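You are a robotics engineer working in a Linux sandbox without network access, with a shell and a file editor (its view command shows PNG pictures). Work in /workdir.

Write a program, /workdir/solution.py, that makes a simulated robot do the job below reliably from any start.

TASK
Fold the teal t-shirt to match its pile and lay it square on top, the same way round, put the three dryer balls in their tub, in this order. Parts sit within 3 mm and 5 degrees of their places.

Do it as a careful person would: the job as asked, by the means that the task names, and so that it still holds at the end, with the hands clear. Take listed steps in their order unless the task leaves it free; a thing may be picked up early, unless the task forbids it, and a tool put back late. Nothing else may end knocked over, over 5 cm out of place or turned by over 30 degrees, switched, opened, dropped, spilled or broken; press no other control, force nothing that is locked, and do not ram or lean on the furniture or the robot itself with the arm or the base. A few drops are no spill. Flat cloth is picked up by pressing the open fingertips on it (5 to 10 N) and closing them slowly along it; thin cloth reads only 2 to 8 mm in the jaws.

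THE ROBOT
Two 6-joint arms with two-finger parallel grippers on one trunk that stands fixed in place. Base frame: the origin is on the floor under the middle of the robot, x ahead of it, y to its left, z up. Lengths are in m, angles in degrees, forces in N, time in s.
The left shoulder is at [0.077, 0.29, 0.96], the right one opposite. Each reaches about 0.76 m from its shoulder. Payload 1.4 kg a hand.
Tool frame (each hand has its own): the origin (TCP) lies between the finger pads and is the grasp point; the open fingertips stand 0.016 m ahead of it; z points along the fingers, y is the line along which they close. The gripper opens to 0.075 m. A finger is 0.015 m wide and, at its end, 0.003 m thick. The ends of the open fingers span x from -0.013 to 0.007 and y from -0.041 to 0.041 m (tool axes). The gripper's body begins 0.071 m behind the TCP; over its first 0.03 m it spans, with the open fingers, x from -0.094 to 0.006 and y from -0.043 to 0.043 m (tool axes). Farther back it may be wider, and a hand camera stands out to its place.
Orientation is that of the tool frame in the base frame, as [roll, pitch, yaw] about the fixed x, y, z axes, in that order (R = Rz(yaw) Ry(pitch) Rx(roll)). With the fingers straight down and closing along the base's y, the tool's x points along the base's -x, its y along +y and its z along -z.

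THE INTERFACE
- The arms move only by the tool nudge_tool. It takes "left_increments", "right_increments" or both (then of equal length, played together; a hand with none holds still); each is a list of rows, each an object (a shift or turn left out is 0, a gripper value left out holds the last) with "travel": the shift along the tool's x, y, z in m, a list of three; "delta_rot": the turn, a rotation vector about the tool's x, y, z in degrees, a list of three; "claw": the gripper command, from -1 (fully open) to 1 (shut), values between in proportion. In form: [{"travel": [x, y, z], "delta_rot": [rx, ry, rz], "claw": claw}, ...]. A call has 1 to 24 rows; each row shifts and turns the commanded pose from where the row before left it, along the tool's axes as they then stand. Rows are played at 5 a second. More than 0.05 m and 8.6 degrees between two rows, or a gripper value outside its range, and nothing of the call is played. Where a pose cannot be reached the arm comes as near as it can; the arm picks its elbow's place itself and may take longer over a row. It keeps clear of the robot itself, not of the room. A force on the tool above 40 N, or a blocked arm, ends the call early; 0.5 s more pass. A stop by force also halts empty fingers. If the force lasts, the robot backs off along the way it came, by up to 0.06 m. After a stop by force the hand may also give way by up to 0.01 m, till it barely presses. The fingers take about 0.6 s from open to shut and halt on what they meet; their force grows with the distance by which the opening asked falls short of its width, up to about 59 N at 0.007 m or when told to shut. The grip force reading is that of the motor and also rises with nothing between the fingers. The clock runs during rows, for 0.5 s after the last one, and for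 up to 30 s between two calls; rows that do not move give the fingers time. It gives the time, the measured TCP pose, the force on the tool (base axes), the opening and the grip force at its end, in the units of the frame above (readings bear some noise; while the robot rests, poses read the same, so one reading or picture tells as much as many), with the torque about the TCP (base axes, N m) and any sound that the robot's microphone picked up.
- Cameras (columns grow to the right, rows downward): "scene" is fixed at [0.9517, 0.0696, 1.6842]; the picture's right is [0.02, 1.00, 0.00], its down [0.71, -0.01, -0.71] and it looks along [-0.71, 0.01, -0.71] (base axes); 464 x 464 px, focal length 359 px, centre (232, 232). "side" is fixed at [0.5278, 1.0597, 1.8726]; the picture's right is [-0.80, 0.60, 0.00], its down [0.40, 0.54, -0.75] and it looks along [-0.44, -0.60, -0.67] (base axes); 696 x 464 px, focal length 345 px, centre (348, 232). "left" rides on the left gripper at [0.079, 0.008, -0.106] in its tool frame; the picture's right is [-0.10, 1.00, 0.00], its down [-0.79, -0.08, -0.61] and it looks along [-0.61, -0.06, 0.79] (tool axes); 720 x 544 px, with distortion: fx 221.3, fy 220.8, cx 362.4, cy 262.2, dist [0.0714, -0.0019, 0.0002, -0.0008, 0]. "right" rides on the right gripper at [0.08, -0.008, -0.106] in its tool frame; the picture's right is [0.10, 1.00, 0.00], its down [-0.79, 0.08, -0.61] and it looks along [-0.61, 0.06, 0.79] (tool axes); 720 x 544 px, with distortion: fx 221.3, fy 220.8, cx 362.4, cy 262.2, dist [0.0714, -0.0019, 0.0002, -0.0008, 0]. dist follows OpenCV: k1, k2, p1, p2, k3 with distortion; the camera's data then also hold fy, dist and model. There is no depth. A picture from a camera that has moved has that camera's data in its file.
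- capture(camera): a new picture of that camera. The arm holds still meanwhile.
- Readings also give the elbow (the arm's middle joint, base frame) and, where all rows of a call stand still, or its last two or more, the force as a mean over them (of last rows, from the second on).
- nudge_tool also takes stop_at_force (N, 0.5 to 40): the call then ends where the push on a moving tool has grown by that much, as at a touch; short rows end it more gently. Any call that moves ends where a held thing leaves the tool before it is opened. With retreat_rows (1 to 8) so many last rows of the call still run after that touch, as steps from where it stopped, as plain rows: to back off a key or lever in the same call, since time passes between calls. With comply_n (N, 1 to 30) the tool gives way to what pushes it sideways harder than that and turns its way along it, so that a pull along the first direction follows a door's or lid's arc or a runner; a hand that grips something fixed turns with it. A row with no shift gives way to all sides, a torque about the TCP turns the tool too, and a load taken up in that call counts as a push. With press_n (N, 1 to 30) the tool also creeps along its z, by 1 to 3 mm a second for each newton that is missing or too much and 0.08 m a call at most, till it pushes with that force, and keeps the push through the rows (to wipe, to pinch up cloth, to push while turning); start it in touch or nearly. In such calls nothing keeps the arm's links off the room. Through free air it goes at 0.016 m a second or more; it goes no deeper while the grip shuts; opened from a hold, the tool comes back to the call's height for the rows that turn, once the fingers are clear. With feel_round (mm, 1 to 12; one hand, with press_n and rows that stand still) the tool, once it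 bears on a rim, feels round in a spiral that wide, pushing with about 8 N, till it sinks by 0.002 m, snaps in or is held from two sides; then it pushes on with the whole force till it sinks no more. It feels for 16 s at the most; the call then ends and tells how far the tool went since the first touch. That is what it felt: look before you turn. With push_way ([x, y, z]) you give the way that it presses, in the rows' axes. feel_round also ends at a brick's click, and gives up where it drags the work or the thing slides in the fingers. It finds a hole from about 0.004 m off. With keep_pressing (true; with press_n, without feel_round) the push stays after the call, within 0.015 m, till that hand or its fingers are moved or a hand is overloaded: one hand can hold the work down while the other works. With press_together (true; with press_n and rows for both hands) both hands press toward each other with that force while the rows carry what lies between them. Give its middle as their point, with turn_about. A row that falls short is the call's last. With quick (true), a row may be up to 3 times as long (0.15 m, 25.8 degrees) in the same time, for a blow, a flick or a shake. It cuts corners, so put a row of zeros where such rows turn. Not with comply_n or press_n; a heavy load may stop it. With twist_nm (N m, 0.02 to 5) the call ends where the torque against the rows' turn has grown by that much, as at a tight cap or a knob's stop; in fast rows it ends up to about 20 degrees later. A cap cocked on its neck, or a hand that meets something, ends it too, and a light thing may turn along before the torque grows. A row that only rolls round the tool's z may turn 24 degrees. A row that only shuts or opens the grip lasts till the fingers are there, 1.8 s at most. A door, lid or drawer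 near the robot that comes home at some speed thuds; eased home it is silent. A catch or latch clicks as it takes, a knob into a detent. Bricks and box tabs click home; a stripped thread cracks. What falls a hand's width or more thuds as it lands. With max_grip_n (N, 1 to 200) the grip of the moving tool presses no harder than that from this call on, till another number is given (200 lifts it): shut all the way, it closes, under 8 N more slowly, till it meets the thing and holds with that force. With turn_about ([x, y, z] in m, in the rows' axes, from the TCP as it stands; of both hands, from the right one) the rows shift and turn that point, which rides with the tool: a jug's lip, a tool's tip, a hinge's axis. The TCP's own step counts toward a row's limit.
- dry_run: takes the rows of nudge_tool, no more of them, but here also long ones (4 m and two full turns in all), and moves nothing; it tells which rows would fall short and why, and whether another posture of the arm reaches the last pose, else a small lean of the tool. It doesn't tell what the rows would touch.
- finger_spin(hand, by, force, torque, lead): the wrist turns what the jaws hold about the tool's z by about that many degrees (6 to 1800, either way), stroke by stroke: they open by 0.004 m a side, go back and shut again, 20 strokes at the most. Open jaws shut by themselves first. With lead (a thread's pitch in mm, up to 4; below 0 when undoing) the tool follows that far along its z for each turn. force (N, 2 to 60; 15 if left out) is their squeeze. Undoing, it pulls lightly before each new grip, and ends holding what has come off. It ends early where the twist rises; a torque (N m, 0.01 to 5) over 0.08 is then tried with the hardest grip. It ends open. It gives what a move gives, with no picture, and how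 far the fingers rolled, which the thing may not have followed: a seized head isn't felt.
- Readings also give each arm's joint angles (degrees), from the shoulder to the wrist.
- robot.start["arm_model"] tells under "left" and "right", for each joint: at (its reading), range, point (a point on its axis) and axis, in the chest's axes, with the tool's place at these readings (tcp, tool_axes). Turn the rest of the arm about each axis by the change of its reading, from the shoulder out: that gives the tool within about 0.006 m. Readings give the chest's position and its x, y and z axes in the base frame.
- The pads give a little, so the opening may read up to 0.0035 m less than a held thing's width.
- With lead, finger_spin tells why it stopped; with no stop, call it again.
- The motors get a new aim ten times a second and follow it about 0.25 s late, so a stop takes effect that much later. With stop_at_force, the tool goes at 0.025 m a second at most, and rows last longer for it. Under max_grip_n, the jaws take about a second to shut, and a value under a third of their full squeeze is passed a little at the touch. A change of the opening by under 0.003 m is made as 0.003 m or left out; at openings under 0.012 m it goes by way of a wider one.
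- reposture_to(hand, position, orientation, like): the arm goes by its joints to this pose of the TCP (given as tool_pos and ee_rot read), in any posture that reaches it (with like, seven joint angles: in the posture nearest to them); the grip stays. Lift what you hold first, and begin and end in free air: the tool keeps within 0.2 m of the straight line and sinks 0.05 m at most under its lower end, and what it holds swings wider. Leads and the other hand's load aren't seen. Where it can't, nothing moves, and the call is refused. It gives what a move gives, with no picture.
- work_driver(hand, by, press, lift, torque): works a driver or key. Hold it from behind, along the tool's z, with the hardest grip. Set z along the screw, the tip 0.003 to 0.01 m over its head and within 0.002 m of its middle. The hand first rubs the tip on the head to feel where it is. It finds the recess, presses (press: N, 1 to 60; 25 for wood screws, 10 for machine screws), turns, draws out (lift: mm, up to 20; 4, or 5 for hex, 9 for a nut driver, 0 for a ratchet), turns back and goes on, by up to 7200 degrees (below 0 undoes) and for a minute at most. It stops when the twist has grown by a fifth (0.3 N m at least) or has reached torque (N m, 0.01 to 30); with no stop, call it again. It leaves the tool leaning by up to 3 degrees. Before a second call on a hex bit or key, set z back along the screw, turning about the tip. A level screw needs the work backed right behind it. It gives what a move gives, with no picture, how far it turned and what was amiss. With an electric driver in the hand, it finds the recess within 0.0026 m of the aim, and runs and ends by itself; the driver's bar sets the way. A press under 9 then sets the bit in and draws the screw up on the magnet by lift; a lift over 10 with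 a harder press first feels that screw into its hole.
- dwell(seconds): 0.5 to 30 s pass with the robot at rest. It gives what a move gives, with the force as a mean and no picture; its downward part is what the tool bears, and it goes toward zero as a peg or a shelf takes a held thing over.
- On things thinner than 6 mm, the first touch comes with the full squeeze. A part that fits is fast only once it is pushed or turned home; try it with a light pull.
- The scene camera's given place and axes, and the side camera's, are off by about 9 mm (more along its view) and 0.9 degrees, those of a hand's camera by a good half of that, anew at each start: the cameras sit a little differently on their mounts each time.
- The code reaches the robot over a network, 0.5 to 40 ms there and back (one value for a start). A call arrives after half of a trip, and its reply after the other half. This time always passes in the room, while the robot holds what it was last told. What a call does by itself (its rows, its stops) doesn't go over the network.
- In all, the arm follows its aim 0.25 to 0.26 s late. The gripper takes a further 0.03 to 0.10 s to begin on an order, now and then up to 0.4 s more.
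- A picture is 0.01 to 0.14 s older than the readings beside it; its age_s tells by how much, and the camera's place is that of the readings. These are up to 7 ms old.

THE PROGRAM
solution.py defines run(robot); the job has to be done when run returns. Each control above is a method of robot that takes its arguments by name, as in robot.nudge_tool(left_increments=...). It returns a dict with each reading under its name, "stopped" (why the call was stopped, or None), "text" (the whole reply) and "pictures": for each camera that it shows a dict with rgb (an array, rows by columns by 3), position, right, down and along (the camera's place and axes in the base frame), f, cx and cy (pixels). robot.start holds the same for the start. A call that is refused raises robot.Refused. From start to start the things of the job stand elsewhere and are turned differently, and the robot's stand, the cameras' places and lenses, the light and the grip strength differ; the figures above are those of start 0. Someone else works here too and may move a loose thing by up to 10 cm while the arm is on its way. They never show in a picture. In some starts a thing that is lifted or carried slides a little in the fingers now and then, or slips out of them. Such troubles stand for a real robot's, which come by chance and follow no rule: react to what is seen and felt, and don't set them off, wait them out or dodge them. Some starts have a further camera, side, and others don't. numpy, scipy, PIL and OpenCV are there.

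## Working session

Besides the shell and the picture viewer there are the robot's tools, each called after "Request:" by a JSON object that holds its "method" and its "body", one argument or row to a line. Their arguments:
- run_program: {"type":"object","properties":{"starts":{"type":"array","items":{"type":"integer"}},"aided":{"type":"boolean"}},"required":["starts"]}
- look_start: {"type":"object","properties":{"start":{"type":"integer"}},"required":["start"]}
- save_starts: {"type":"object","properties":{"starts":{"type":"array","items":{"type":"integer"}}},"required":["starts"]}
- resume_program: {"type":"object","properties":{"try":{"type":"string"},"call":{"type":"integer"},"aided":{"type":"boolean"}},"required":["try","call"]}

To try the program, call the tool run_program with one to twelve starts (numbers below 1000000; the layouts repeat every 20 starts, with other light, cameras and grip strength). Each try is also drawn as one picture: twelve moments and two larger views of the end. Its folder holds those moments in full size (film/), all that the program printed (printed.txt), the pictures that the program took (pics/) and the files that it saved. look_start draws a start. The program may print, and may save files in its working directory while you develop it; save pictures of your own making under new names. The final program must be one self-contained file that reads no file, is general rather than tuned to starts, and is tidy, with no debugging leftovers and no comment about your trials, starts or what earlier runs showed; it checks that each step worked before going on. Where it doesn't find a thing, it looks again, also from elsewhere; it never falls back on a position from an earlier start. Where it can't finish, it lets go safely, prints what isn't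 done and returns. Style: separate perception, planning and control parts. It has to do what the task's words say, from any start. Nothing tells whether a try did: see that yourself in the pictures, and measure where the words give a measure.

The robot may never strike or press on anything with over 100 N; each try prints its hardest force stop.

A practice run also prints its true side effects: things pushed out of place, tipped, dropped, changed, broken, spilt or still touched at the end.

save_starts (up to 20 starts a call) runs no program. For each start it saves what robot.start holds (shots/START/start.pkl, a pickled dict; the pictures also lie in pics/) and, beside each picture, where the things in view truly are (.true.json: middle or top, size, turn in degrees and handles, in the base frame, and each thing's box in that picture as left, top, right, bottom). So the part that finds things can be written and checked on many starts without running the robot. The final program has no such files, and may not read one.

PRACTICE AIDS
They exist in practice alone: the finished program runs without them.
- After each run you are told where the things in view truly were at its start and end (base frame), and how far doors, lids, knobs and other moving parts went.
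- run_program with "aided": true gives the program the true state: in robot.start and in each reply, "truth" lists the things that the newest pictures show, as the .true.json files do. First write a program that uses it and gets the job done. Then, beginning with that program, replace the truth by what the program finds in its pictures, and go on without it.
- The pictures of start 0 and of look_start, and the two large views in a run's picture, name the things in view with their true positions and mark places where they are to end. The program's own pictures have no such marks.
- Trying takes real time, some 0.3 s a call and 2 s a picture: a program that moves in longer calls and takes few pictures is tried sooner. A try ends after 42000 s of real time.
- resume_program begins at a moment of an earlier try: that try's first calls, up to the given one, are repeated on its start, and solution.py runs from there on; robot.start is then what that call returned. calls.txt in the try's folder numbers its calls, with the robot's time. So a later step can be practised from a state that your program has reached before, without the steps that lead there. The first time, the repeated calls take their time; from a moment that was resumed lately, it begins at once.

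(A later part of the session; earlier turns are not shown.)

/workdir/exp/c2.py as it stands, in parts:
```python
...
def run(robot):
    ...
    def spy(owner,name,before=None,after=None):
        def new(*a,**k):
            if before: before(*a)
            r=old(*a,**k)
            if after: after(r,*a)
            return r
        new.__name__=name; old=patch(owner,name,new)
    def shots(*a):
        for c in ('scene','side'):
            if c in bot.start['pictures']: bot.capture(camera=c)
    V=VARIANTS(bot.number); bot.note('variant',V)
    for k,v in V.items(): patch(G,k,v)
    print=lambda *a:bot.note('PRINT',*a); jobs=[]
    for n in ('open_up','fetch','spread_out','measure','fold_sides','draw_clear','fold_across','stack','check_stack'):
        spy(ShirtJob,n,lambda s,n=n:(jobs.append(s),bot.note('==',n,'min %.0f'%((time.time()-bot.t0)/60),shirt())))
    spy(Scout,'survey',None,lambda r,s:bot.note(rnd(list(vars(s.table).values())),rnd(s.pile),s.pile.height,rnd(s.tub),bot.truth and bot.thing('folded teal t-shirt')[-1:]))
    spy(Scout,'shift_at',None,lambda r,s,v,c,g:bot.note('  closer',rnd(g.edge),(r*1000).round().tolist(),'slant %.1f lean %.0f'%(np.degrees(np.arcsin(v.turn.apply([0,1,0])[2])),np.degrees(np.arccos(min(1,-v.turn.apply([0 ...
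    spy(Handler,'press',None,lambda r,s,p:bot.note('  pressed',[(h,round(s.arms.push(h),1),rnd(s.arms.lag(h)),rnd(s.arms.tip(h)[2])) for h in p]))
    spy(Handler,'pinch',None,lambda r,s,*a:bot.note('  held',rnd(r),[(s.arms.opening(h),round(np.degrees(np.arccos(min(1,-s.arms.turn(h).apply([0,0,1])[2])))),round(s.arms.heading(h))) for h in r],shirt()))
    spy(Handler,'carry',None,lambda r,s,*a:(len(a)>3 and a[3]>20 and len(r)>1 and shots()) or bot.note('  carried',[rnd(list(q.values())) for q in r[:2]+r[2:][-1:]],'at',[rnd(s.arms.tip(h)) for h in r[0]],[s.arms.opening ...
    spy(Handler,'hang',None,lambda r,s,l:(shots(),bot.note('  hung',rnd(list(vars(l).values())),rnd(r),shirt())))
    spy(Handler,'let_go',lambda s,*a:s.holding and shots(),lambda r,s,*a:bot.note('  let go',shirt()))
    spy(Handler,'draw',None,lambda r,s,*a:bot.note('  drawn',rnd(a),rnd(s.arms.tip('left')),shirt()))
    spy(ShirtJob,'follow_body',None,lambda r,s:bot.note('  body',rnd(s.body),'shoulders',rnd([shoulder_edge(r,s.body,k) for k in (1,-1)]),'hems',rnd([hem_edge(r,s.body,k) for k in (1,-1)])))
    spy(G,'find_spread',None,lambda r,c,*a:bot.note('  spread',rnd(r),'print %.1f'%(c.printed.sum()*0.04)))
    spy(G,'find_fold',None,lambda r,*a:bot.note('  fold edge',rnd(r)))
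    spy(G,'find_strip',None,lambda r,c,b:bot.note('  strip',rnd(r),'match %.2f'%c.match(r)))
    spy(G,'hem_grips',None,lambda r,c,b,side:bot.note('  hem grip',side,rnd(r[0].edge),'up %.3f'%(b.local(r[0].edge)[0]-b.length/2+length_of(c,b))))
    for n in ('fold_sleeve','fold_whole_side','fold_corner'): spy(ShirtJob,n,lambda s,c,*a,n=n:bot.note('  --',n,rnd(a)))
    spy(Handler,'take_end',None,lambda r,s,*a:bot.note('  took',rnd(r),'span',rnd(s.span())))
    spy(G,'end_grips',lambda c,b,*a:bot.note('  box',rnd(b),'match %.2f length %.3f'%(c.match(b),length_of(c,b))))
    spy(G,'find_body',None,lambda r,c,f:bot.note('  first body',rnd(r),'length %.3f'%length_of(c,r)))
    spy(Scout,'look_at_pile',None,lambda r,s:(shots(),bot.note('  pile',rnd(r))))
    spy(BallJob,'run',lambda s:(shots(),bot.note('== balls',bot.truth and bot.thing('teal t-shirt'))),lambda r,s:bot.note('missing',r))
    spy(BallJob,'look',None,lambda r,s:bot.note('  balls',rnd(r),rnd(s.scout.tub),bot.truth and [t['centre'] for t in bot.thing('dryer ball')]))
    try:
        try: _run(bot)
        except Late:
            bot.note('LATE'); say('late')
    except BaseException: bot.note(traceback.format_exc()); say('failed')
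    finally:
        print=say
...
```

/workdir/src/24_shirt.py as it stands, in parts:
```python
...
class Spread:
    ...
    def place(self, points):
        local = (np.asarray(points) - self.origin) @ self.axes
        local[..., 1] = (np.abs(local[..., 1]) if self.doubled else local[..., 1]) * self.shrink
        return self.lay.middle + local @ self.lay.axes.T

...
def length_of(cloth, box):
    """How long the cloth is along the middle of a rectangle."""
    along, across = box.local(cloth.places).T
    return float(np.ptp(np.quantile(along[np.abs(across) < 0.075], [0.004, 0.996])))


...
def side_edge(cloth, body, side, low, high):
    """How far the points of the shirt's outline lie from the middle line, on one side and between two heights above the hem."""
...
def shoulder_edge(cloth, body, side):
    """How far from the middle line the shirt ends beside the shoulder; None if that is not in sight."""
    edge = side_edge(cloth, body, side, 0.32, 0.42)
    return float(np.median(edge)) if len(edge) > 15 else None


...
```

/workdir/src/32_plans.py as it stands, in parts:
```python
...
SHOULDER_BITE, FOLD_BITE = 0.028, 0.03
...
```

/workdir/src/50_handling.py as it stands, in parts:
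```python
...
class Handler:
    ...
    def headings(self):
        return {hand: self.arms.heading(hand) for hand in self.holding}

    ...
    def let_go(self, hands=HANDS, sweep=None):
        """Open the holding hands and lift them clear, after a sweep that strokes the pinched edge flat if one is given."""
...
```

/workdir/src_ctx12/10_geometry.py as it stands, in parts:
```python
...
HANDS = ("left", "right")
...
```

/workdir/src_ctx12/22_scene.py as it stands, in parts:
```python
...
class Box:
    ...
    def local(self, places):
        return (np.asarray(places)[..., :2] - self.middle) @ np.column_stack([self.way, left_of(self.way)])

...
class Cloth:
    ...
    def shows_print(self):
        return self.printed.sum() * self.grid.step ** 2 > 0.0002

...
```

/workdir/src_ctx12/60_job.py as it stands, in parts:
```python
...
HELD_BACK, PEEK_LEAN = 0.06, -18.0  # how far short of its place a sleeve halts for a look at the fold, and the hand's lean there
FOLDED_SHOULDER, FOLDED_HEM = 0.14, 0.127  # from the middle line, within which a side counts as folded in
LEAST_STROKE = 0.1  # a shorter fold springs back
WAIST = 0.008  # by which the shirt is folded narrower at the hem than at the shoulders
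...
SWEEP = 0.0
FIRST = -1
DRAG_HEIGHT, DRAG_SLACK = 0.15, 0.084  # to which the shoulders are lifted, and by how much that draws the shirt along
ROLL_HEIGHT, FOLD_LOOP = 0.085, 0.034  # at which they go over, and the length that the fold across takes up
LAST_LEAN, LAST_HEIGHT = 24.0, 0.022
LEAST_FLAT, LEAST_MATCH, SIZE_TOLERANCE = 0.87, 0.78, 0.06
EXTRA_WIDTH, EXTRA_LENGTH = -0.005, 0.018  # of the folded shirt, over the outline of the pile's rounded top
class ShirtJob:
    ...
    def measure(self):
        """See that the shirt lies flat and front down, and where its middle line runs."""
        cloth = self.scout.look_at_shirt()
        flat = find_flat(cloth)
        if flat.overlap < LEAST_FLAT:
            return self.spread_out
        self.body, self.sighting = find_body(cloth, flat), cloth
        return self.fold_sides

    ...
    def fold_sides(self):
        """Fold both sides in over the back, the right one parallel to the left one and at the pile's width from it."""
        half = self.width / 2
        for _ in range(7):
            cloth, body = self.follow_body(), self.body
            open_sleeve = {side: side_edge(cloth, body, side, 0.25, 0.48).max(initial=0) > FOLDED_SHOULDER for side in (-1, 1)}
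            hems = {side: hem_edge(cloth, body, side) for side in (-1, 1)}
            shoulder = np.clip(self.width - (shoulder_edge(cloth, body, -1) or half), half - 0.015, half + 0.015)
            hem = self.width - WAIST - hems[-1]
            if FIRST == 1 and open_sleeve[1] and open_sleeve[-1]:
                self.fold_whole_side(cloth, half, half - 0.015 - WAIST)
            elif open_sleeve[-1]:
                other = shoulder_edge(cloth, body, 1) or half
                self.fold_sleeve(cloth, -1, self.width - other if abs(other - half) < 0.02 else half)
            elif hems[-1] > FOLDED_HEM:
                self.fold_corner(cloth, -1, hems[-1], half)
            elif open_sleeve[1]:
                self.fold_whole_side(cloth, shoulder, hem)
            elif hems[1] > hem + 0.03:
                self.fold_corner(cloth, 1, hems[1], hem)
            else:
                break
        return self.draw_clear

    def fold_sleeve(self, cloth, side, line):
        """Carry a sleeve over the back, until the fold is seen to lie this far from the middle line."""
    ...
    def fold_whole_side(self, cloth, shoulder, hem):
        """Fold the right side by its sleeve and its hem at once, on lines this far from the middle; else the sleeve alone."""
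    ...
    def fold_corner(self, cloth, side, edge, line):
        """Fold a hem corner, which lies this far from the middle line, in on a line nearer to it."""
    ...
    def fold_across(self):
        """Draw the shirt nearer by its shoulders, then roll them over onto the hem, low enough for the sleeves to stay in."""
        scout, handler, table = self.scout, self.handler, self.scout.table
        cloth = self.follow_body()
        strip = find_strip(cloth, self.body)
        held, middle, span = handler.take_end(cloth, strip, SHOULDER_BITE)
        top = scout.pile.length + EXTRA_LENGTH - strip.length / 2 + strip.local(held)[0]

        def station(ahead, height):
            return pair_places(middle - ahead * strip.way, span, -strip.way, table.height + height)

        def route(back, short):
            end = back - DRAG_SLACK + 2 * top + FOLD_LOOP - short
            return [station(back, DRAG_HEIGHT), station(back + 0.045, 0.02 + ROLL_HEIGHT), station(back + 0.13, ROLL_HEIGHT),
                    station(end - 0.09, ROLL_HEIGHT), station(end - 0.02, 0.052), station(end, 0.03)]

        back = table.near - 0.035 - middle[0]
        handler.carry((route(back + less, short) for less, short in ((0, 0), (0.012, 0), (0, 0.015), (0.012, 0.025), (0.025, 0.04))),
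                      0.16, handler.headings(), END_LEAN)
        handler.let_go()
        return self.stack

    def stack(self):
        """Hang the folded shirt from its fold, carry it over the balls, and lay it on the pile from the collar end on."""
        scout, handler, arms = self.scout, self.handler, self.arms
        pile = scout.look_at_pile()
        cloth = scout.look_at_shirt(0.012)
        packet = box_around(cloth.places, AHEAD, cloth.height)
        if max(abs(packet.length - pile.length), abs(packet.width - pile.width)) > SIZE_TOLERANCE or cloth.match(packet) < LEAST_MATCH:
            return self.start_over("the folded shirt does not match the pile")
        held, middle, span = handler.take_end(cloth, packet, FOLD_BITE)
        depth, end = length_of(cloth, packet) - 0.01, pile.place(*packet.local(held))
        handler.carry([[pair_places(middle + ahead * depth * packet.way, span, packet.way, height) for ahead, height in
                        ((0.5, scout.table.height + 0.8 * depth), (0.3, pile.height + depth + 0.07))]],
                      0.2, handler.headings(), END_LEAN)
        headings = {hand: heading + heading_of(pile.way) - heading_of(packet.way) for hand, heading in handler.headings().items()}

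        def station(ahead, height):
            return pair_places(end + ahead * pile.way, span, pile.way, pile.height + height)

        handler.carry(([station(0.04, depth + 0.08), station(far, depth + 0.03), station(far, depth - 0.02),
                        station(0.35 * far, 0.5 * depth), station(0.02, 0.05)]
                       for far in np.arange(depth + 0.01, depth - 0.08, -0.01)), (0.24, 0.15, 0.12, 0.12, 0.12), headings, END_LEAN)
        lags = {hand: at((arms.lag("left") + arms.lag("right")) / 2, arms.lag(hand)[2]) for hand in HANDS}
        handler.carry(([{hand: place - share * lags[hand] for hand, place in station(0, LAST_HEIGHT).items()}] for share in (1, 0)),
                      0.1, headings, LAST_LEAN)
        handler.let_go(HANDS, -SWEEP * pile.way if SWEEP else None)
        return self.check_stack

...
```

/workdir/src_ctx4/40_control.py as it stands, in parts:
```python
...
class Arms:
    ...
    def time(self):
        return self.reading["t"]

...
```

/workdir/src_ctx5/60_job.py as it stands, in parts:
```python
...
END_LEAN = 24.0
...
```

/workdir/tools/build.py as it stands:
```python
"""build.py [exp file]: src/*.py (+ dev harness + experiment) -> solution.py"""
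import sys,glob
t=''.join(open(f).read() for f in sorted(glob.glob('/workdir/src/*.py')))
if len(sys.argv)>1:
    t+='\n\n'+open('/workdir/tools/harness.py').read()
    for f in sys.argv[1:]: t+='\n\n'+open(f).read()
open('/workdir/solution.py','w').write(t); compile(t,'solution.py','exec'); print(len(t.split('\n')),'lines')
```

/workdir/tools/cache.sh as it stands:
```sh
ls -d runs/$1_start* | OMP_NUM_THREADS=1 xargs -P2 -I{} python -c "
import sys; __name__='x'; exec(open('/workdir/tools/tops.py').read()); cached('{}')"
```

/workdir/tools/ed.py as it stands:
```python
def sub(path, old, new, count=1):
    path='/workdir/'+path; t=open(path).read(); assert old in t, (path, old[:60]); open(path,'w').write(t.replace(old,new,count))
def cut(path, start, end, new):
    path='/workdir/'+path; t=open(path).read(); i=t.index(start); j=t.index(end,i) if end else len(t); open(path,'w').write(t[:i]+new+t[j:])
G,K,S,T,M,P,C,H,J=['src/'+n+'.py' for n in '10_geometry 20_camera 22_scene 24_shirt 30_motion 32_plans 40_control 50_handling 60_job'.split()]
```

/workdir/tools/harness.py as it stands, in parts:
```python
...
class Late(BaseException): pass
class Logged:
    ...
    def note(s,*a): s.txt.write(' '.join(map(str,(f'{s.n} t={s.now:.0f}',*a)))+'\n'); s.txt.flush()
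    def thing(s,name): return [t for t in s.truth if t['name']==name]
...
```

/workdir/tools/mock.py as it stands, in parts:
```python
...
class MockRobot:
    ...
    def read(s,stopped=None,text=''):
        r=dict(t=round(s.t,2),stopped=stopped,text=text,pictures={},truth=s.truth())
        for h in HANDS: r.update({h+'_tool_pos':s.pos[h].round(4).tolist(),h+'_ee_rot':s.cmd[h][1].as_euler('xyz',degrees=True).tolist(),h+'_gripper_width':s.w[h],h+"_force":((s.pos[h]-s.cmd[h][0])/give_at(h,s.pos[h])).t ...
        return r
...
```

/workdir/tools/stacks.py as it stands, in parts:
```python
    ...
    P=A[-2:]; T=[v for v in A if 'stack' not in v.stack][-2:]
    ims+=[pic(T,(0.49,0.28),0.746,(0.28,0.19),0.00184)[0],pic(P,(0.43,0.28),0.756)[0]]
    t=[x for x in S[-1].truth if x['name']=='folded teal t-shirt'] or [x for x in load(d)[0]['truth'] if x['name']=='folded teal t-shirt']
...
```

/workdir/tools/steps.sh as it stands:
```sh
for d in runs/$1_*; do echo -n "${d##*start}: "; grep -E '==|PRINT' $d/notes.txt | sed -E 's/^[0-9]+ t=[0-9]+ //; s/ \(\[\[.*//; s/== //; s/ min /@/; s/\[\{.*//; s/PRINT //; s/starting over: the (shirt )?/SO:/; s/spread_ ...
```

View /workdir/view/tips.png

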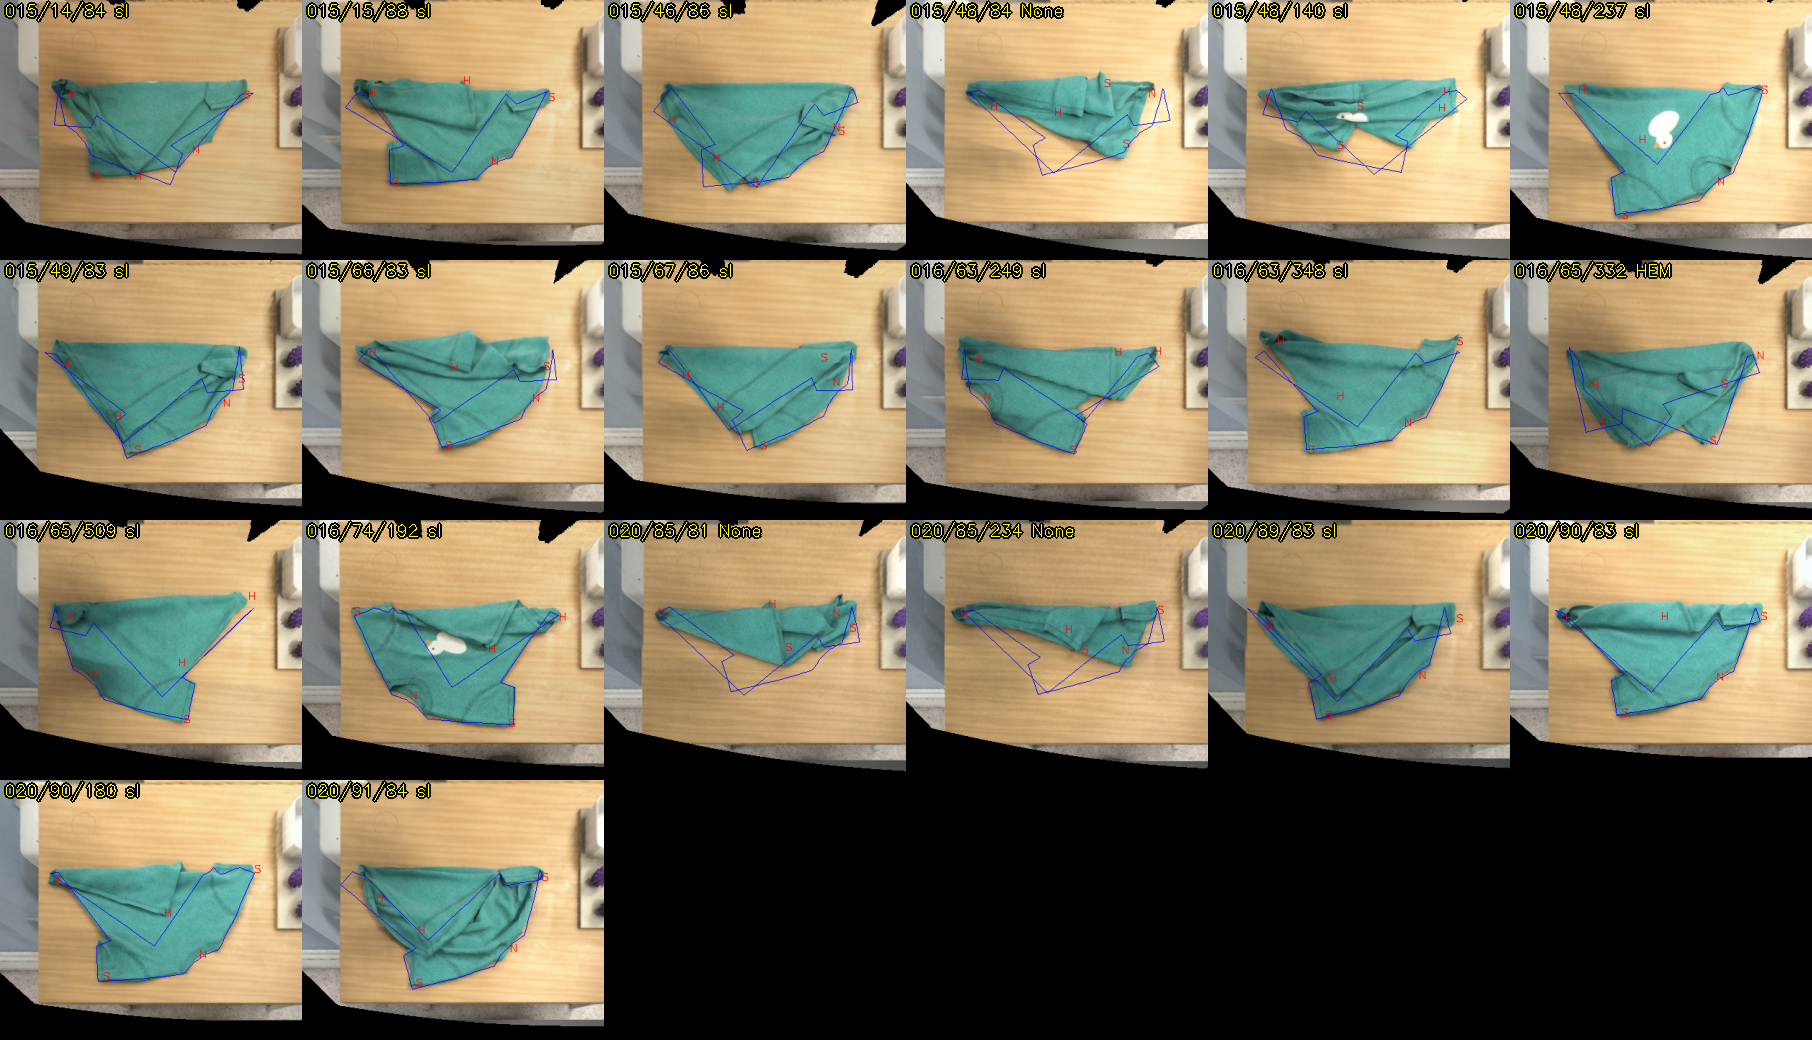

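```bash
cd /workdir && cat > /tmp/e.py <<'E'
exec(open('/workdir/tools/ed.py').read())
sub(S,'self.printed.sum() * self.grid.step ** 2 > 0.0002','self.printed.sum() * self.grid.step ** 2 > 0.0012')
sub(J,'''        if flat.overlap < LEAST_FLAT:
''','''        if flat.overlap < LEAST_FLAT or cloth.shows_print:
''')
sub(J,'''FIRST = -1
''','''ACROSS_SWEEP = 0.0
''')
sub(J,'''            if FIRST == 1 and open_sleeve[1] and open_sleeve[-1]:
                self.fold_whole_side(cloth, half, half - 0.015 - WAIST)
            elif open_sleeve[-1]:
                other = shoulder_edge(cloth, body, 1) or half
                self.fold_sleeve(cloth, -1, self.width - other if abs(other - half) < 0.02 else half)
            elif hems[-1] > FOLDED_HEM:
                self.fold_corner(cloth, -1, hems[-1], half)
''','''            flank = np.quantile(np.r_[side_edge(cloth, body, -1, 0.0, 0.2), hems[-1]], 0.85)
            if open_sleeve[-1]:
                self.fold_sleeve(cloth, -1, half)
            elif flank > FOLDED_HEM:
                self.fold_corner(cloth, -1, flank, half)
''')
sub(J,'''                      0.16, handler.headings(), END_LEAN)
        handler.let_go()
''','''                      0.16, handler.headings(), END_LEAN)
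        handler.let_go(HANDS, -ACROSS_SWEEP * strip.way if ACROSS_SWEEP else None)
''')
sub(J,'''        depth, end = length_of(cloth, packet) - 0.01, pile.place(*packet.local(held))
''','''        length, (along, across) = pile.length + EXTRA_LENGTH, packet.local(held)
        depth, end = length - 0.03, pile.place(along + (packet.length - length) / 2 + FOLD_INSET, across)
''')
sub(J,'''LAST_LEAN, LAST_HEIGHT''','''FOLD_INSET = 0.004  # of the shirt's fold from the pile's near edge
LAST_LEAN, LAST_HEIGHT''')
sub(J,'FOLDED_SHOULDER, FOLDED_HEM = 0.14, 0.127','FOLDED_SHOULDER, FOLDED_HEM = 0.14, 0.13')
sub(J,'ROLL_HEIGHT, FOLD_LOOP = 0.085, 0.034','ROLL_HEIGHT, FOLD_LOOP = 0.065, 0.034')
sub('/workdir/exp/c2.py','''        spy(ShirtJob,n,lambda s,n=n:(jobs.append(s),''','''        spy(ShirtJob,n,lambda s,n=n:(cutoff(n),jobs.append(s),''')
sub('/workdir/exp/c2.py','''    V=VARIANTS(bot.number)''','''    def cutoff(n):
        if (time.time()-bot.t0)/60>G.get('CUTS',{}).get(n,1e9): raise Late()
    V=VARIANTS(bot.number)''')
sub('/workdir/exp/c2.py','''lambda s:(shots(),bot.note('== balls',bot.truth and bot.thing('teal t-shirt'))),''','''lambda s:(shots(),bot.note('== balls',bot.truth and bot.thing('teal t-shirt')),cutoff('balls')),''')
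sub('/workdir/exp/c2.py','''lambda r,s,*a:(len(a)>3 and a[3]>20 and len(r)>1 and shots()) or bot.note''','''lambda r,s,*a:bot.note''')
E
python /tmp/e.py; cat > exp/v6.py <<'E'
MINUTES=140
CUTS=dict(open_up=40,spread_out=62,measure=75,fetch=0,balls=0)
ORDER=list(range(100,112))
def VARIANTS(n):
    k=ORDER.index(n) if n in ORDER else n%12
    a,b,c=k%2,k//2%2,k//4%2
    return dict(LEAST_MATCH=0.68,SIZE_TOLERANCE=0.09,ACROSS_SWEEP=(0.0,0.03)[a],SWEEP=(0.0,0.025)[b],FOLD_BITE=(0.03,0.04)[a^c],LAST_LEAN=(24.0,10.0)[c^b])
E
sed -n '/def stack/,/return None/p' src/60_job.py
(STATE=packet OMP_NUM_THREADS=1 timeout 550 python tools/mockrun.py v6,c2 102 > /tmp/m1.txt 2>&1 & STATE=flat OMP_NUM_THREADS=1 timeout 550 python tools/mockrun.py v6,c2 105 > /tmp/m2.txt 2>&1; wait); cat /tmp/m1.txt /tmp/m2.txt; grep -E "==|--|PRINT" /tmp/mock/m_start105/notes.txt | cut -c1-150
```

```text
    def stack(self):
        """Hang the folded shirt from its fold, carry it over the balls, and lay it on the pile from the collar end on."""
        scout, handler, arms = self.scout, self.handler, self.arms
        pile = scout.look_at_pile()
        cloth = scout.look_at_shirt(0.012)
        packet = box_around(cloth.places, AHEAD, cloth.height)
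        if max(abs(packet.length - pile.length), abs(packet.width - pile.width)) > SIZE_TOLERANCE or cloth.match(packet) < LEAST_MATCH:
            return self.start_over("the folded shirt does not match the pile")
        held, middle, span = handler.take_end(cloth, packet, FOLD_BITE)
        length, (along, across) = pile.length + EXTRA_LENGTH, packet.local(held)
        depth, end = length - 0.03, pile.place(along + (packet.length - length) / 2 + FOLD_INSET, across)
        handler.carry([[pair_places(middle + ahead * depth * packet.way, span, packet.way, height) for ahead, height in
                        ((0.5, scout.table.height + 0.8 * depth), (0.3, pile.height + depth + 0.07))]],
                      0.2, handler.headings(), END_LEAN)
        headings = {hand: heading + heading_of(pile.way) - heading_of(packet.way) for hand, heading in handler.headings().items()}

        def station(ahead, height):
            return pair_places(end + ahead * pile.way, span, pile.way, pile.height + height)

        handler.carry(([station(0.04, depth + 0.08), station(far, depth + 0.03), station(far, depth - 0.02),
                        station(0.35 * far, 0.5 * depth), station(0.02, 0.05)]
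                       for far in np.arange(depth + 0.01, depth - 0.08, -0.01)), (0.24, 0.15, 0.12, 0.12, 0.12), headings, END_LEAN)
        lags = {hand: at((arms.lag("left") + arms.lag("right")) / 2, arms.lag(hand)[2]) for hand in HANDS}
        handler.carry(([{hand: place - share * lags[hand] for hand, place in station(0, LAST_HEIGHT).items()}] for share in (1, 0)),
                      0.1, headings, LAST_LEAN)
        handler.let_go(HANDS, -SWEEP * pile.way if SWEEP else None)
        return self.check_stack

    def check_stack(self):
        scout, pile = self.scout, self.scout.pile
        cloths = scout.find("right", lambda views: find_cloths(views, pile.height + 0.01))
        tops = [cloth for cloth in cloths or [] if pile.outside(cloth.places.mean(0)) < 0]
        if not tops or pile.outside(tops[0].rim).max() > 0.06:
            return self.start_over("the shirt does not lie square on the pile")
        return None
57 t=46 PRINT Done: the shirt lies on its pile and the balls are in their tub.
min 0
102 real 6 sim 46 awake 16 []
217 t=176 PRINT Done: the shirt lies on its pile and the balls are in their tub.
min 0
105 real 18 sim 176 awake 46 [(111.7, 'cloth on ball')]
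15 t=10 == open_up min 0 ([[687, 368, 742], [687, 12, 742], [332, -76, 742], [332, 456, 742], [224, 190, 742]], 0.75)
15 t=10 == measure min 0 ([[687, 368, 742], [687, 12, 742], [332, -76, 742], [332, 456, 742], [224, 190, 742]], 0.75)
22 t=13 == fold_sides min 0 ([[687, 368, 742], [687, 12, 742], [332, -76, 742], [332, 456, 742], [224, 190, 742]], 0.75)
22 t=13   -- fold_sleeve [-1, 0.099]
43 t=30   -- fold_whole_side [0.09, 0.074]
70 t=55 == draw_clear min 0 ([[679, 283, 742], [595, 107, 742], [326, 251, 742], [343, 169, 742], [226, 181, 742]], 0.75)
81 t=64 == fold_across min 0 ([[728, 285, 742], [644, 109, 742], [374, 252, 742], [392, 170, 742], [275, 183, 742]], 0.75)
100 t=84 == stack min 0 ([[502, 290, 742], [530, 124, 742], [451, 173, 742], [500, 325, 742], [634, 196, 743]], 0.75)
138 t=119 == check_stack min 0 ([[370, -259, 830], [379, -425, 783], [390, -384, 783], [455, -265, 783], [428, -422, 794]], 0.75)
145 t=123 == balls [{'name': 'teal t-shirt', 'own_corners': [[0.37, -0.259, 0.83], [0.379, -0.425, 0.783], [0.39, -0.384, 0.783], [0.455, -0.265, 0.78
217 t=176 PRINT Done: the shirt lies on its pile and the balls are in their tub.Traceback (most recent call last):
  File "/tmp/e.py", line 35, in <module>
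    sub('/workdir/exp/c2.py','''        spy(ShirtJob,n,lambda s,n=n:(jobs.append(s),''','''        spy(ShirtJob,n,lambda s,n=n:(cutoff(n),jobs.append(s),''')
    ~~~^^^^^^^^^^^^^^^^^^^^^^^^^^^^^^^^^^^^^^^^^^^^^^^^^^^^^^^^^^^^^^^^^^^^^^^^^^^^^^^^^^^^^^^^^^^^^^^^^^^^^^^^^^^^^^^^^^^^^^^^^^^^^^^^^^^^^^^^^^^^^^^^^^^^^^
  File "<string>", line 2, in sub
FileNotFoundError: [Errno 2] No such file or directory: '/workdir//workdir/exp/c2.py'
```

```bash
cd /workdir && cat > /tmp/e.py <<'E'
exec(open('/workdir/tools/ed.py').read())
sub(J,'depth, end = length - 0.03, pile','depth, end = max(length, packet.length + 0.015) - 0.03, pile')
sub('exp/c2.py','''        spy(ShirtJob,n,lambda s,n=n:(jobs.append(s),''','''        spy(ShirtJob,n,lambda s,n=n:(cutoff(n),jobs.append(s),''')
sub('exp/c2.py','''    V=VARIANTS(bot.number)''','''    def cutoff(n):
        if (time.time()-bot.t0)/60>G.get('CUTS',{}).get(n,1e9): raise Late()
    V=VARIANTS(bot.number)''')
sub('exp/c2.py','''lambda s:(shots(),bot.note('== balls',bot.truth and bot.thing('teal t-shirt'))),''','''lambda s:(shots(),bot.note('== balls',bot.truth and bot.thing('teal t-shirt')),cutoff('balls')),''')
sub('exp/c2.py','''lambda r,s,*a:(len(a)>3 and a[3]>20 and len(r)>1 and shots()) or bot.note''','''lambda r,s,*a:bot.note''')
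E
python /tmp/e.py; STATE=packet OMP_NUM_THREADS=1 timeout 550 python tools/mockrun.py v6,c2 102; tail -3 /tmp/mock/m_start102/notes.txt | cut -c1-200; python tools/build.py exp/v6.py exp/c2.py
```

```text
late
min 0
102 real 5 sim 46 awake 16 []
50 t=41 == check_stack min 0 ([[306, -307, 783], [303, -453, 783], [375, -479, 783], [409, -269, 783], [245, -380, 777]], 0.75)
57 t=46 == balls [{'name': 'teal t-shirt', 'own_corners': [[0.306, -0.307, 0.783], [0.303, -0.453, 0.783], [0.375, -0.479, 0.783], [0.409, -0.269, 0.783]], 'neck': [0.245, -0.38, 0.777], 'centre': [0.
57 t=46 LATE
2053 lines
```

Request:
{"method": "run_program", "body": {
  "starts": [100,101,102,103,104,105,106,107,108,109,110,111],
  "aided": true
}}

```text
start 100: the program ran to its end; ended at 133 s after 149 calls; force stops 0; side effects: none; picture: runs/021_start100/film.png
truly, at the start (base frame, m): teal t-shirt middle [0.421, 0.2, 0.775], its own corners (two of the hem, then the upper outer ends) [[0.502, 0.195, 0.742], [0.426, 0.177, 0.741], [0.404, 0.298, 0.741], [0.482, 0.127, 0.743]], the middle of its top edge [0.33, 0.253, 0.741], 17% lying open; dryer ball middle [0.55, -0.11, 0.773], turned -90.0 degrees; dryer ball middle [0.535, -0.19, 0.773], turned -50.0 degrees; dryer ball middle [0.47, -0.13, 0.773], turned -10.0 degrees; folded teal t-shirt middle [0.414, -0.381, 0.771], turned -84.0 degrees; folded teal t-shirt middle [0.428, -0.383, 0.75], turned -86.0 degrees
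truly, at the end (base frame, m): teal t-shirt middle [0.542, 0.233, 0.746], its own corners (two of the hem, then the upper outer ends) [[0.296, 0.07, 0.742], [0.328, 0.415, 0.753], [0.653, 0.483, 0.76], [0.638, -0.028, 0.752]], the middle of its top edge [0.595, 0.229, 0.759], 77% lying open; dryer ball middle [0.55, -0.11, 0.773], turned -90.0 degrees; dryer ball middle [0.535, -0.19, 0.773], turned -50.0 degrees; dryer ball middle [0.47, -0.13, 0.773], turned -10.0 degrees; folded teal t-shirt middle [0.414, -0.381, 0.771], turned -84.0 degrees; folded teal t-shirt middle [0.428, -0.383, 0.75], turned -86.0 degrees
late
min 55

start 101: the program ran to its end; ended at 261 s after 295 calls; force stops 0; side effects: none; picture: runs/021_start101/film.png
truly, at the start (base frame, m): teal t-shirt middle [0.42, 0.22, 0.777], its own corners (two of the hem, then the upper outer ends) [[0.408, 0.287, 0.742], [0.438, 0.243, 0.742], [0.427, 0.111, 0.741], [0.357, 0.233, 0.745]], the middle of its top edge [0.414, 0.19, 0.803], 16% lying open; dryer ball middle [0.55, -0.11, 0.773], turned -90.0 degrees; dryer ball middle [0.535, -0.19, 0.773], turned -50.0 degrees; dryer ball middle [0.47, -0.13, 0.773], turned -10.0 degrees; folded teal t-shirt middle [0.391, -0.368, 0.771], turned -91.0 degrees; folded teal t-shirt middle [0.4, -0.377, 0.75], turned -93.0 degrees
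truly, at the end (base frame, m): teal t-shirt middle [0.388, -0.373, 0.796], its own corners (two of the hem, then the upper outer ends) [[0.491, -0.352, 0.785], [0.498, -0.402, 0.793], [0.432, -0.351, 0.788], [0.437, -0.379, 0.811]], the middle of its top edge [0.504, -0.412, 0.797], 27% lying open; dryer ball middle [0.55, -0.11, 0.773], turned -90.0 degrees; dryer ball middle [0.535, -0.19, 0.773], turned -50.0 degrees; dryer ball middle [0.47, -0.13, 0.773], turned -10.0 degrees; folded teal t-shirt middle [0.391, -0.368, 0.771], turned -91.0 degrees; folded teal t-shirt middle [0.4, -0.377, 0.75], turned -93.0 degrees
late
min 98

start 102: the program ran to its end; ended at 176 s after 200 calls; force stops 0; side effects: none; picture: runs/021_start102/film.png
truly, at the start (base frame, m): teal t-shirt middle [0.42, 0.22, 0.777], its own corners (two of the hem, then the upper outer ends) [[0.408, 0.287, 0.742], [0.438, 0.243, 0.742], [0.427, 0.111, 0.741], [0.357, 0.233, 0.745]], the middle of its top edge [0.414, 0.19, 0.803], 16% lying open; dryer ball middle [0.55, -0.11, 0.773], turned -90.0 degrees; dryer ball middle [0.535, -0.19, 0.773], turned -50.0 degrees; dryer ball middle [0.47, -0.13, 0.773], turned -10.0 degrees; folded teal t-shirt middle [0.411, -0.381, 0.771], turned -97.0 degrees; folded teal t-shirt middle [0.42, -0.397, 0.75], turned -100.0 degrees
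truly, at the end (base frame, m): teal t-shirt middle [0.532, 0.246, 0.746], its own corners (two of the hem, then the upper outer ends) [[0.308, 0.432, 0.752], [0.29, 0.109, 0.742], [0.639, 0.049, 0.741], [0.659, 0.498, 0.755]], the middle of its top edge [0.587, 0.231, 0.747], 76% lying open; dryer ball middle [0.55, -0.11, 0.773], turned -90.0 degrees; dryer ball middle [0.535, -0.19, 0.773], turned -50.0 degrees; dryer ball middle [0.47, -0.13, 0.773], turned -10.0 degrees; ball tub middle [0.675, -0.15, 0.769], turned -90.0 degrees; dryer ball board middle [0.59, -0.15, 0.744], turned -90.0 degrees
truly, parts that move: dehumidifier switch turns from 0 (shut) to 50 (open) degrees: -0 at the start, -0 to -0 on the way, -0 at the end
late
min 67

start 103: the program ran to its end; ended at 271 s after 296 calls; force stops 0; side effects: none; picture: runs/021_start103/film.png
truly, at the start (base frame, m): teal t-shirt middle [0.42, 0.22, 0.777], its own corners (two of the hem, then the upper outer ends) [[0.408, 0.287, 0.742], [0.438, 0.243, 0.742], [0.427, 0.111, 0.741], [0.357, 0.233, 0.745]], the middle of its top edge [0.414, 0.19, 0.803], 16% lying open; dryer ball middle [0.55, -0.11, 0.773], turned -90.0 degrees; dryer ball middle [0.535, -0.19, 0.773], turned -50.0 degrees; dryer ball middle [0.47, -0.13, 0.773], turned -10.0 degrees; folded teal t-shirt middle [0.388, -0.371, 0.771], turned -86.0 degrees; folded teal t-shirt middle [0.4, -0.376, 0.75], turned -89.0 degrees
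truly, at the end (base frame, m): teal t-shirt middle [0.394, -0.362, 0.795], its own corners (two of the hem, then the upper outer ends) [[0.521, -0.315, 0.786], [0.487, -0.392, 0.789], [0.491, -0.381, 0.808], [0.365, -0.375, 0.791]], the middle of its top edge [0.499, -0.339, 0.797], 27% lying open; dryer ball middle [0.55, -0.11, 0.773], turned -90.0 degrees; dryer ball middle [0.535, -0.19, 0.773], turned -50.0 degrees; dryer ball middle [0.47, -0.13, 0.773], turned -10.0 degrees; folded teal t-shirt middle [0.388, -0.371, 0.771], turned -86.0 degrees; folded teal t-shirt middle [0.4, -0.376, 0.75], turned -89.0 degrees
late
min 103

start 104: the program ran to its end; ended at 312 s after 324 calls; force stops 0; side effects: none; picture: runs/021_start104/film.png
truly, at the start (base frame, m): teal t-shirt middle [0.421, 0.2, 0.775], its own corners (two of the hem, then the upper outer ends) [[0.502, 0.195, 0.742], [0.426, 0.177, 0.741], [0.404, 0.298, 0.741], [0.482, 0.127, 0.743]], the middle of its top edge [0.33, 0.253, 0.741], 17% lying open; dryer ball middle [0.55, -0.11, 0.773], turned -90.0 degrees; dryer ball middle [0.535, -0.19, 0.773], turned -50.0 degrees; dryer ball middle [0.47, -0.13, 0.773], turned -10.0 degrees; folded teal t-shirt middle [0.368, -0.387, 0.771], turned -88.0 degrees; folded teal t-shirt middle [0.378, -0.394, 0.75], turned -91.0 degrees
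truly, at the end (base frame, m): teal t-shirt middle [0.387, -0.381, 0.794], its own corners (two of the hem, then the upper outer ends) [[0.491, -0.327, 0.794], [0.475, -0.505, 0.785], [0.446, -0.398, 0.8], [0.401, -0.392, 0.796]], the middle of its top edge [0.506, -0.377, 0.788], 29% lying open; dryer ball middle [0.55, -0.11, 0.773], turned -90.0 degrees; dryer ball middle [0.535, -0.19, 0.773], turned -50.0 degrees; dryer ball middle [0.47, -0.13, 0.773], turned -10.0 degrees; folded teal t-shirt middle [0.368, -0.387, 0.771], turned -88.0 degrees; folded teal t-shirt middle [0.378, -0.394, 0.75], turned -91.0 degrees
late
min 110

start 105: the program ran to its end; ended at 272 s after 291 calls; force stops 0; side effects: none; picture: runs/021_start105/film.png
truly, at the start (base frame, m): teal t-shirt middle [0.42, 0.22, 0.777], its own corners (two of the hem, then the upper outer ends) [[0.408, 0.287, 0.742], [0.438, 0.243, 0.742], [0.427, 0.111, 0.741], [0.357, 0.233, 0.745]], the middle of its top edge [0.414, 0.19, 0.803], 16% lying open; dryer ball middle [0.55, -0.11, 0.773], turned -90.0 degrees; dryer ball middle [0.535, -0.19, 0.773], turned -50.0 degrees; dryer ball middle [0.47, -0.13, 0.773], turned -10.0 degrees; folded teal t-shirt middle [0.409, -0.387, 0.771], turned -82.0 degrees; folded teal t-shirt middle [0.423, -0.388, 0.75], turned -84.0 degrees; dryer ball board middle [0.59, -0.15, 0.744], turned -90.0 degrees
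truly, at the end (base frame, m): teal t-shirt middle [0.396, -0.398, 0.797], its own corners (two of the hem, then the upper outer ends) [[0.526, -0.343, 0.799], [0.515, -0.397, 0.784], [0.347, -0.426, 0.798], [0.424, -0.393, 0.788]], the middle of its top edge [0.495, -0.398, 0.809], 26% lying open; dryer ball middle [0.55, -0.11, 0.773], turned -90.0 degrees; dryer ball middle [0.535, -0.19, 0.773], turned -50.0 degrees; dryer ball middle [0.47, -0.13, 0.773], turned -10.0 degrees; folded teal t-shirt middle [0.409, -0.387, 0.771], turned -82.0 degrees; folded teal t-shirt middle [0.423, -0.388, 0.75], turned -84.0 degrees
late
min 103

start 106: the program ran to its end; ended at 259 s after 289 calls; force stops 0; side effects: none; picture: runs/021_start106/film.png
truly, at the start (base frame, m): teal t-shirt middle [0.421, 0.2, 0.775], its own corners (two of the hem, then the upper outer ends) [[0.502, 0.195, 0.742], [0.426, 0.177, 0.741], [0.404, 0.298, 0.741], [0.482, 0.127, 0.743]], the middle of its top edge [0.33, 0.253, 0.741], 17% lying open; dryer ball middle [0.55, -0.11, 0.773], turned -90.0 degrees; dryer ball middle [0.535, -0.19, 0.773], turned -50.0 degrees; dryer ball middle [0.47, -0.13, 0.773], turned -10.0 degrees; folded teal t-shirt middle [0.411, -0.371, 0.771], turned -91.0 degrees; folded teal t-shirt middle [0.42, -0.381, 0.75], turned -94.0 degrees
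truly, at the end (base frame, m): teal t-shirt middle [0.404, -0.363, 0.797], its own corners (two of the hem, then the upper outer ends) [[0.527, -0.318, 0.793], [0.53, -0.413, 0.794], [0.38, -0.378, 0.802], [0.413, -0.386, 0.803]], the middle of its top edge [0.51, -0.386, 0.798], 26% lying open; dryer ball middle [0.55, -0.11, 0.773], turned -90.0 degrees; dryer ball middle [0.535, -0.19, 0.773], turned -50.0 degrees; dryer ball middle [0.47, -0.13, 0.773], turned -10.0 degrees; folded teal t-shirt middle [0.411, -0.371, 0.771], turned -91.0 degrees; folded teal t-shirt middle [0.42, -0.381, 0.75], turned -94.0 degrees
late
min 96

start 107: the program ran to its end; ended at 258 s after 291 calls; force stops 0; side effects: none; picture: runs/021_start107/film.png
truly, at the start (base frame, m): teal t-shirt middle [0.421, 0.2, 0.775], its own corners (two of the hem, then the upper outer ends) [[0.502, 0.195, 0.742], [0.426, 0.177, 0.741], [0.404, 0.298, 0.741], [0.482, 0.127, 0.743]], the middle of its top edge [0.33, 0.253, 0.741], 17% lying open; dryer ball middle [0.55, -0.11, 0.773], turned -90.0 degrees; dryer ball middle [0.535, -0.19, 0.773], turned -50.0 degrees; dryer ball middle [0.47, -0.13, 0.773], turned -10.0 degrees; folded teal t-shirt middle [0.385, -0.386, 0.771], turned -85.0 degrees; folded teal t-shirt middle [0.399, -0.389, 0.75], turned -88.0 degrees
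truly, at the end (base frame, m): teal t-shirt middle [0.391, -0.377, 0.793], its own corners (two of the hem, then the upper outer ends) [[0.51, -0.32, 0.79], [0.535, -0.446, 0.771], [0.449, -0.398, 0.787], [0.418, -0.406, 0.795]], the middle of its top edge [0.495, -0.348, 0.8], 32% lying open; dryer ball middle [0.55, -0.11, 0.773], turned -90.0 degrees; dryer ball middle [0.535, -0.19, 0.773], turned -50.0 degrees; dryer ball middle [0.47, -0.13, 0.773], turned -10.0 degrees; folded teal t-shirt middle [0.385, -0.386, 0.771], turned -85.0 degrees; folded teal t-shirt middle [0.399, -0.389, 0.75], turned -88.0 degrees
late
min 93

start 108: the program ran to its end; ended at 172 s after 195 calls; force stops 0; side effects: none; picture: runs/021_start108/film.png
truly, at the start (base frame, m): teal t-shirt middle [0.421, 0.2, 0.775], its own corners (two of the hem, then the upper outer ends) [[0.502, 0.195, 0.742], [0.426, 0.177, 0.741], [0.404, 0.298, 0.741], [0.482, 0.127, 0.743]], the middle of its top edge [0.33, 0.253, 0.741], 17% lying open; dryer ball middle [0.55, -0.11, 0.773], turned -90.0 degrees; dryer ball middle [0.535, -0.19, 0.773], turned -50.0 degrees; dryer ball middle [0.47, -0.13, 0.773], turned -10.0 degrees; folded teal t-shirt middle [0.372, -0.38, 0.771], turned -90.0 degrees; folded teal t-shirt middle [0.382, -0.388, 0.75], turned -92.0 degrees; dryer ball board middle [0.59, -0.15, 0.744], turned -90.0 degrees
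truly, at the end (base frame, m): teal t-shirt middle [0.543, 0.257, 0.746], its own corners (two of the hem, then the upper outer ends) [[0.318, 0.41, 0.745], [0.324, 0.086, 0.752], [0.681, 0.032, 0.75], [0.685, 0.488, 0.754]], the middle of its top edge [0.544, 0.257, 0.75], 72% lying open; dryer ball middle [0.55, -0.11, 0.773], turned -90.0 degrees; dryer ball middle [0.535, -0.19, 0.773], turned -50.0 degrees; dryer ball middle [0.47, -0.13, 0.773], turned -10.0 degrees; ball tub middle [0.675, -0.15, 0.769], turned -90.0 degrees; dryer ball board middle [0.59, -0.15, 0.744], turned -90.0 degrees
late
min 69

start 109: the program ran to its end; ended at 273 s after 297 calls; force stops 0; side effects: none; picture: runs/021_start109/film.png
truly, at the start (base frame, m): teal t-shirt middle [0.421, 0.2, 0.775], its own corners (two of the hem, then the upper outer ends) [[0.502, 0.195, 0.742], [0.426, 0.177, 0.741], [0.404, 0.298, 0.741], [0.482, 0.127, 0.743]], the middle of its top edge [0.33, 0.253, 0.741], 17% lying open; dryer ball middle [0.55, -0.11, 0.773], turned -90.0 degrees; dryer ball middle [0.535, -0.19, 0.773], turned -50.0 degrees; dryer ball middle [0.47, -0.13, 0.773], turned -10.0 degrees; folded teal t-shirt middle [0.379, -0.385, 0.771], turned -86.0 degrees; folded teal t-shirt middle [0.392, -0.389, 0.75], turned -88.0 degrees
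truly, at the end (base frame, m): teal t-shirt middle [0.375, -0.389, 0.794], its own corners (two of the hem, then the upper outer ends) [[0.502, -0.347, 0.799], [0.507, -0.398, 0.792], [0.419, -0.382, 0.786], [0.414, -0.437, 0.803]], the middle of its top edge [0.474, -0.362, 0.796], 28% lying open; dryer ball middle [0.55, -0.11, 0.773], turned -90.0 degrees; dryer ball middle [0.535, -0.19, 0.773], turned -50.0 degrees; dryer ball middle [0.47, -0.13, 0.773], turned -10.0 degrees; folded teal t-shirt middle [0.379, -0.385, 0.771], turned -86.0 degrees; folded teal t-shirt middle [0.392, -0.389, 0.75], turned -88.0 degrees
late
min 104

start 110: the program ran to its end; ended at 264 s after 292 calls; force stops 0; side effects: none; picture: runs/021_start110/film.png
truly, at the start (base frame, m): teal t-shirt middle [0.42, 0.22, 0.777], its own corners (two of the hem, then the upper outer ends) [[0.408, 0.287, 0.742], [0.438, 0.243, 0.742], [0.427, 0.111, 0.741], [0.357, 0.233, 0.745]], the middle of its top edge [0.414, 0.19, 0.803], 16% lying open; dryer ball middle [0.55, -0.11, 0.773], turned -90.0 degrees; dryer ball middle [0.535, -0.19, 0.773], turned -50.0 degrees; dryer ball middle [0.47, -0.13, 0.773], turned -10.0 degrees; folded teal t-shirt middle [0.413, -0.38, 0.771], turned -95.0 degrees; folded teal t-shirt middle [0.422, -0.393, 0.75], turned -97.0 degrees
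truly, at the end (base frame, m): teal t-shirt middle [0.404, -0.376, 0.796], its own corners (two of the hem, then the upper outer ends) [[0.517, -0.329, 0.786], [0.497, -0.427, 0.799], [0.429, -0.385, 0.786], [0.448, -0.411, 0.809]], the middle of its top edge [0.522, -0.368, 0.796], 27% lying open; dryer ball middle [0.55, -0.11, 0.773], turned -90.0 degrees; dryer ball middle [0.535, -0.19, 0.773], turned -50.0 degrees; dryer ball middle [0.47, -0.13, 0.773], turned -10.0 degrees; folded teal t-shirt middle [0.413, -0.38, 0.771], turned -95.0 degrees; folded teal t-shirt middle [0.422, -0.393, 0.75], turned -97.0 degrees
late
min 96

start 111: the program ran to its end; ended at 280 s after 315 calls; force stops 0; side effects: none; picture: runs/021_start111/film.png
truly, at the start (base frame, m): teal t-shirt middle [0.421, 0.2, 0.775], its own corners (two of the hem, then the upper outer ends) [[0.502, 0.195, 0.742], [0.426, 0.177, 0.741], [0.404, 0.298, 0.741], [0.482, 0.127, 0.743]], the middle of its top edge [0.33, 0.253, 0.741], 17% lying open; dryer ball middle [0.55, -0.11, 0.773], turned -90.0 degrees; dryer ball middle [0.535, -0.19, 0.773], turned -50.0 degrees; dryer ball middle [0.47, -0.13, 0.773], turned -10.0 degrees; folded teal t-shirt middle [0.427, -0.379, 0.771], turned -91.0 degrees; folded teal t-shirt middle [0.436, -0.388, 0.75], turned -94.0 degrees
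truly, at the end (base frame, m): teal t-shirt middle [0.425, -0.36, 0.792], its own corners (two of the hem, then the upper outer ends) [[0.549, -0.324, 0.793], [0.558, -0.457, 0.777], [0.502, -0.404, 0.793], [0.441, -0.387, 0.795]], the middle of its top edge [0.51, -0.31, 0.8], 30% lying open; dryer ball middle [0.55, -0.11, 0.773], turned -90.0 degrees; dryer ball middle [0.535, -0.19, 0.773], turned -50.0 degrees; dryer ball middle [0.47, -0.13, 0.773], turned -10.0 degrees; folded teal t-shirt middle [0.427, -0.379, 0.771], turned -91.0 degrees; folded teal t-shirt middle [0.436, -0.388, 0.75], turned -94.0 degrees
late
min 103
```

```bash
cd /workdir && bash tools/cache.sh 021 2>&1 | tail -3; bash tools/steps.sh 021; sed -i 's/pic(T,(0.49,0.28)/pic(T,(0.47,0.21)/; s/pic(P,(0.43,0.28)/pic(P,(0.47,0.21)/' tools/stacks.py; python tools/stacks.py 021
```

```text
100: OPEN@1;sp@44;sp@54;SO:would come to lie front up;

101: OPEN@1;sp@30;sp@42;measure@51;sides@52;draw_clear@68;across@71;stack@79;check_stack@98;balls ;

102: OPEN@1;sp@29;SO:does not come open;OPEN@29;sp@45;sp@57;

103: OPEN@1;sp@33;sp@43;measure@53;sides@53;draw_clear@73;across@75;stack@83;check_stack@102;balls ;

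104: OPEN@1;sp@30;sp@40;measure@50;sides@51;draw_clear@75;across@80;stack@91;check_stack@109;balls ;

105: OPEN@1;sp@33;sp@45;measure@53;sides@54;draw_clear@72;across@74;stack@88;check_stack@103;balls ;

106: OPEN@1;sp@32;sp@42;measure@50;sides@50;draw_clear@65;across@69;stack@77;check_stack@96;balls ;

107: OPEN@1;sp@30;sp@42;measure@51;sides@51;draw_clear@68;across@72;stack@79;check_stack@92;balls ;

108: OPEN@1;sp@34;sp@46;measure@57;sp@57;

109: OPEN@1;sp@34;sp@46;measure@57;sides@57;draw_clear@73;across@76;stack@86;check_stack@103;balls ;

110: OPEN@1;sp@28;sp@37;measure@46;sides@46;draw_clear@63;across@68;stack@78;check_stack@95;balls ;

111: OPEN@1;sp@40;sp@49;measure@58;sides@58;draw_clear@74;across@77;stack@85;check_stack@102;balls ;
```

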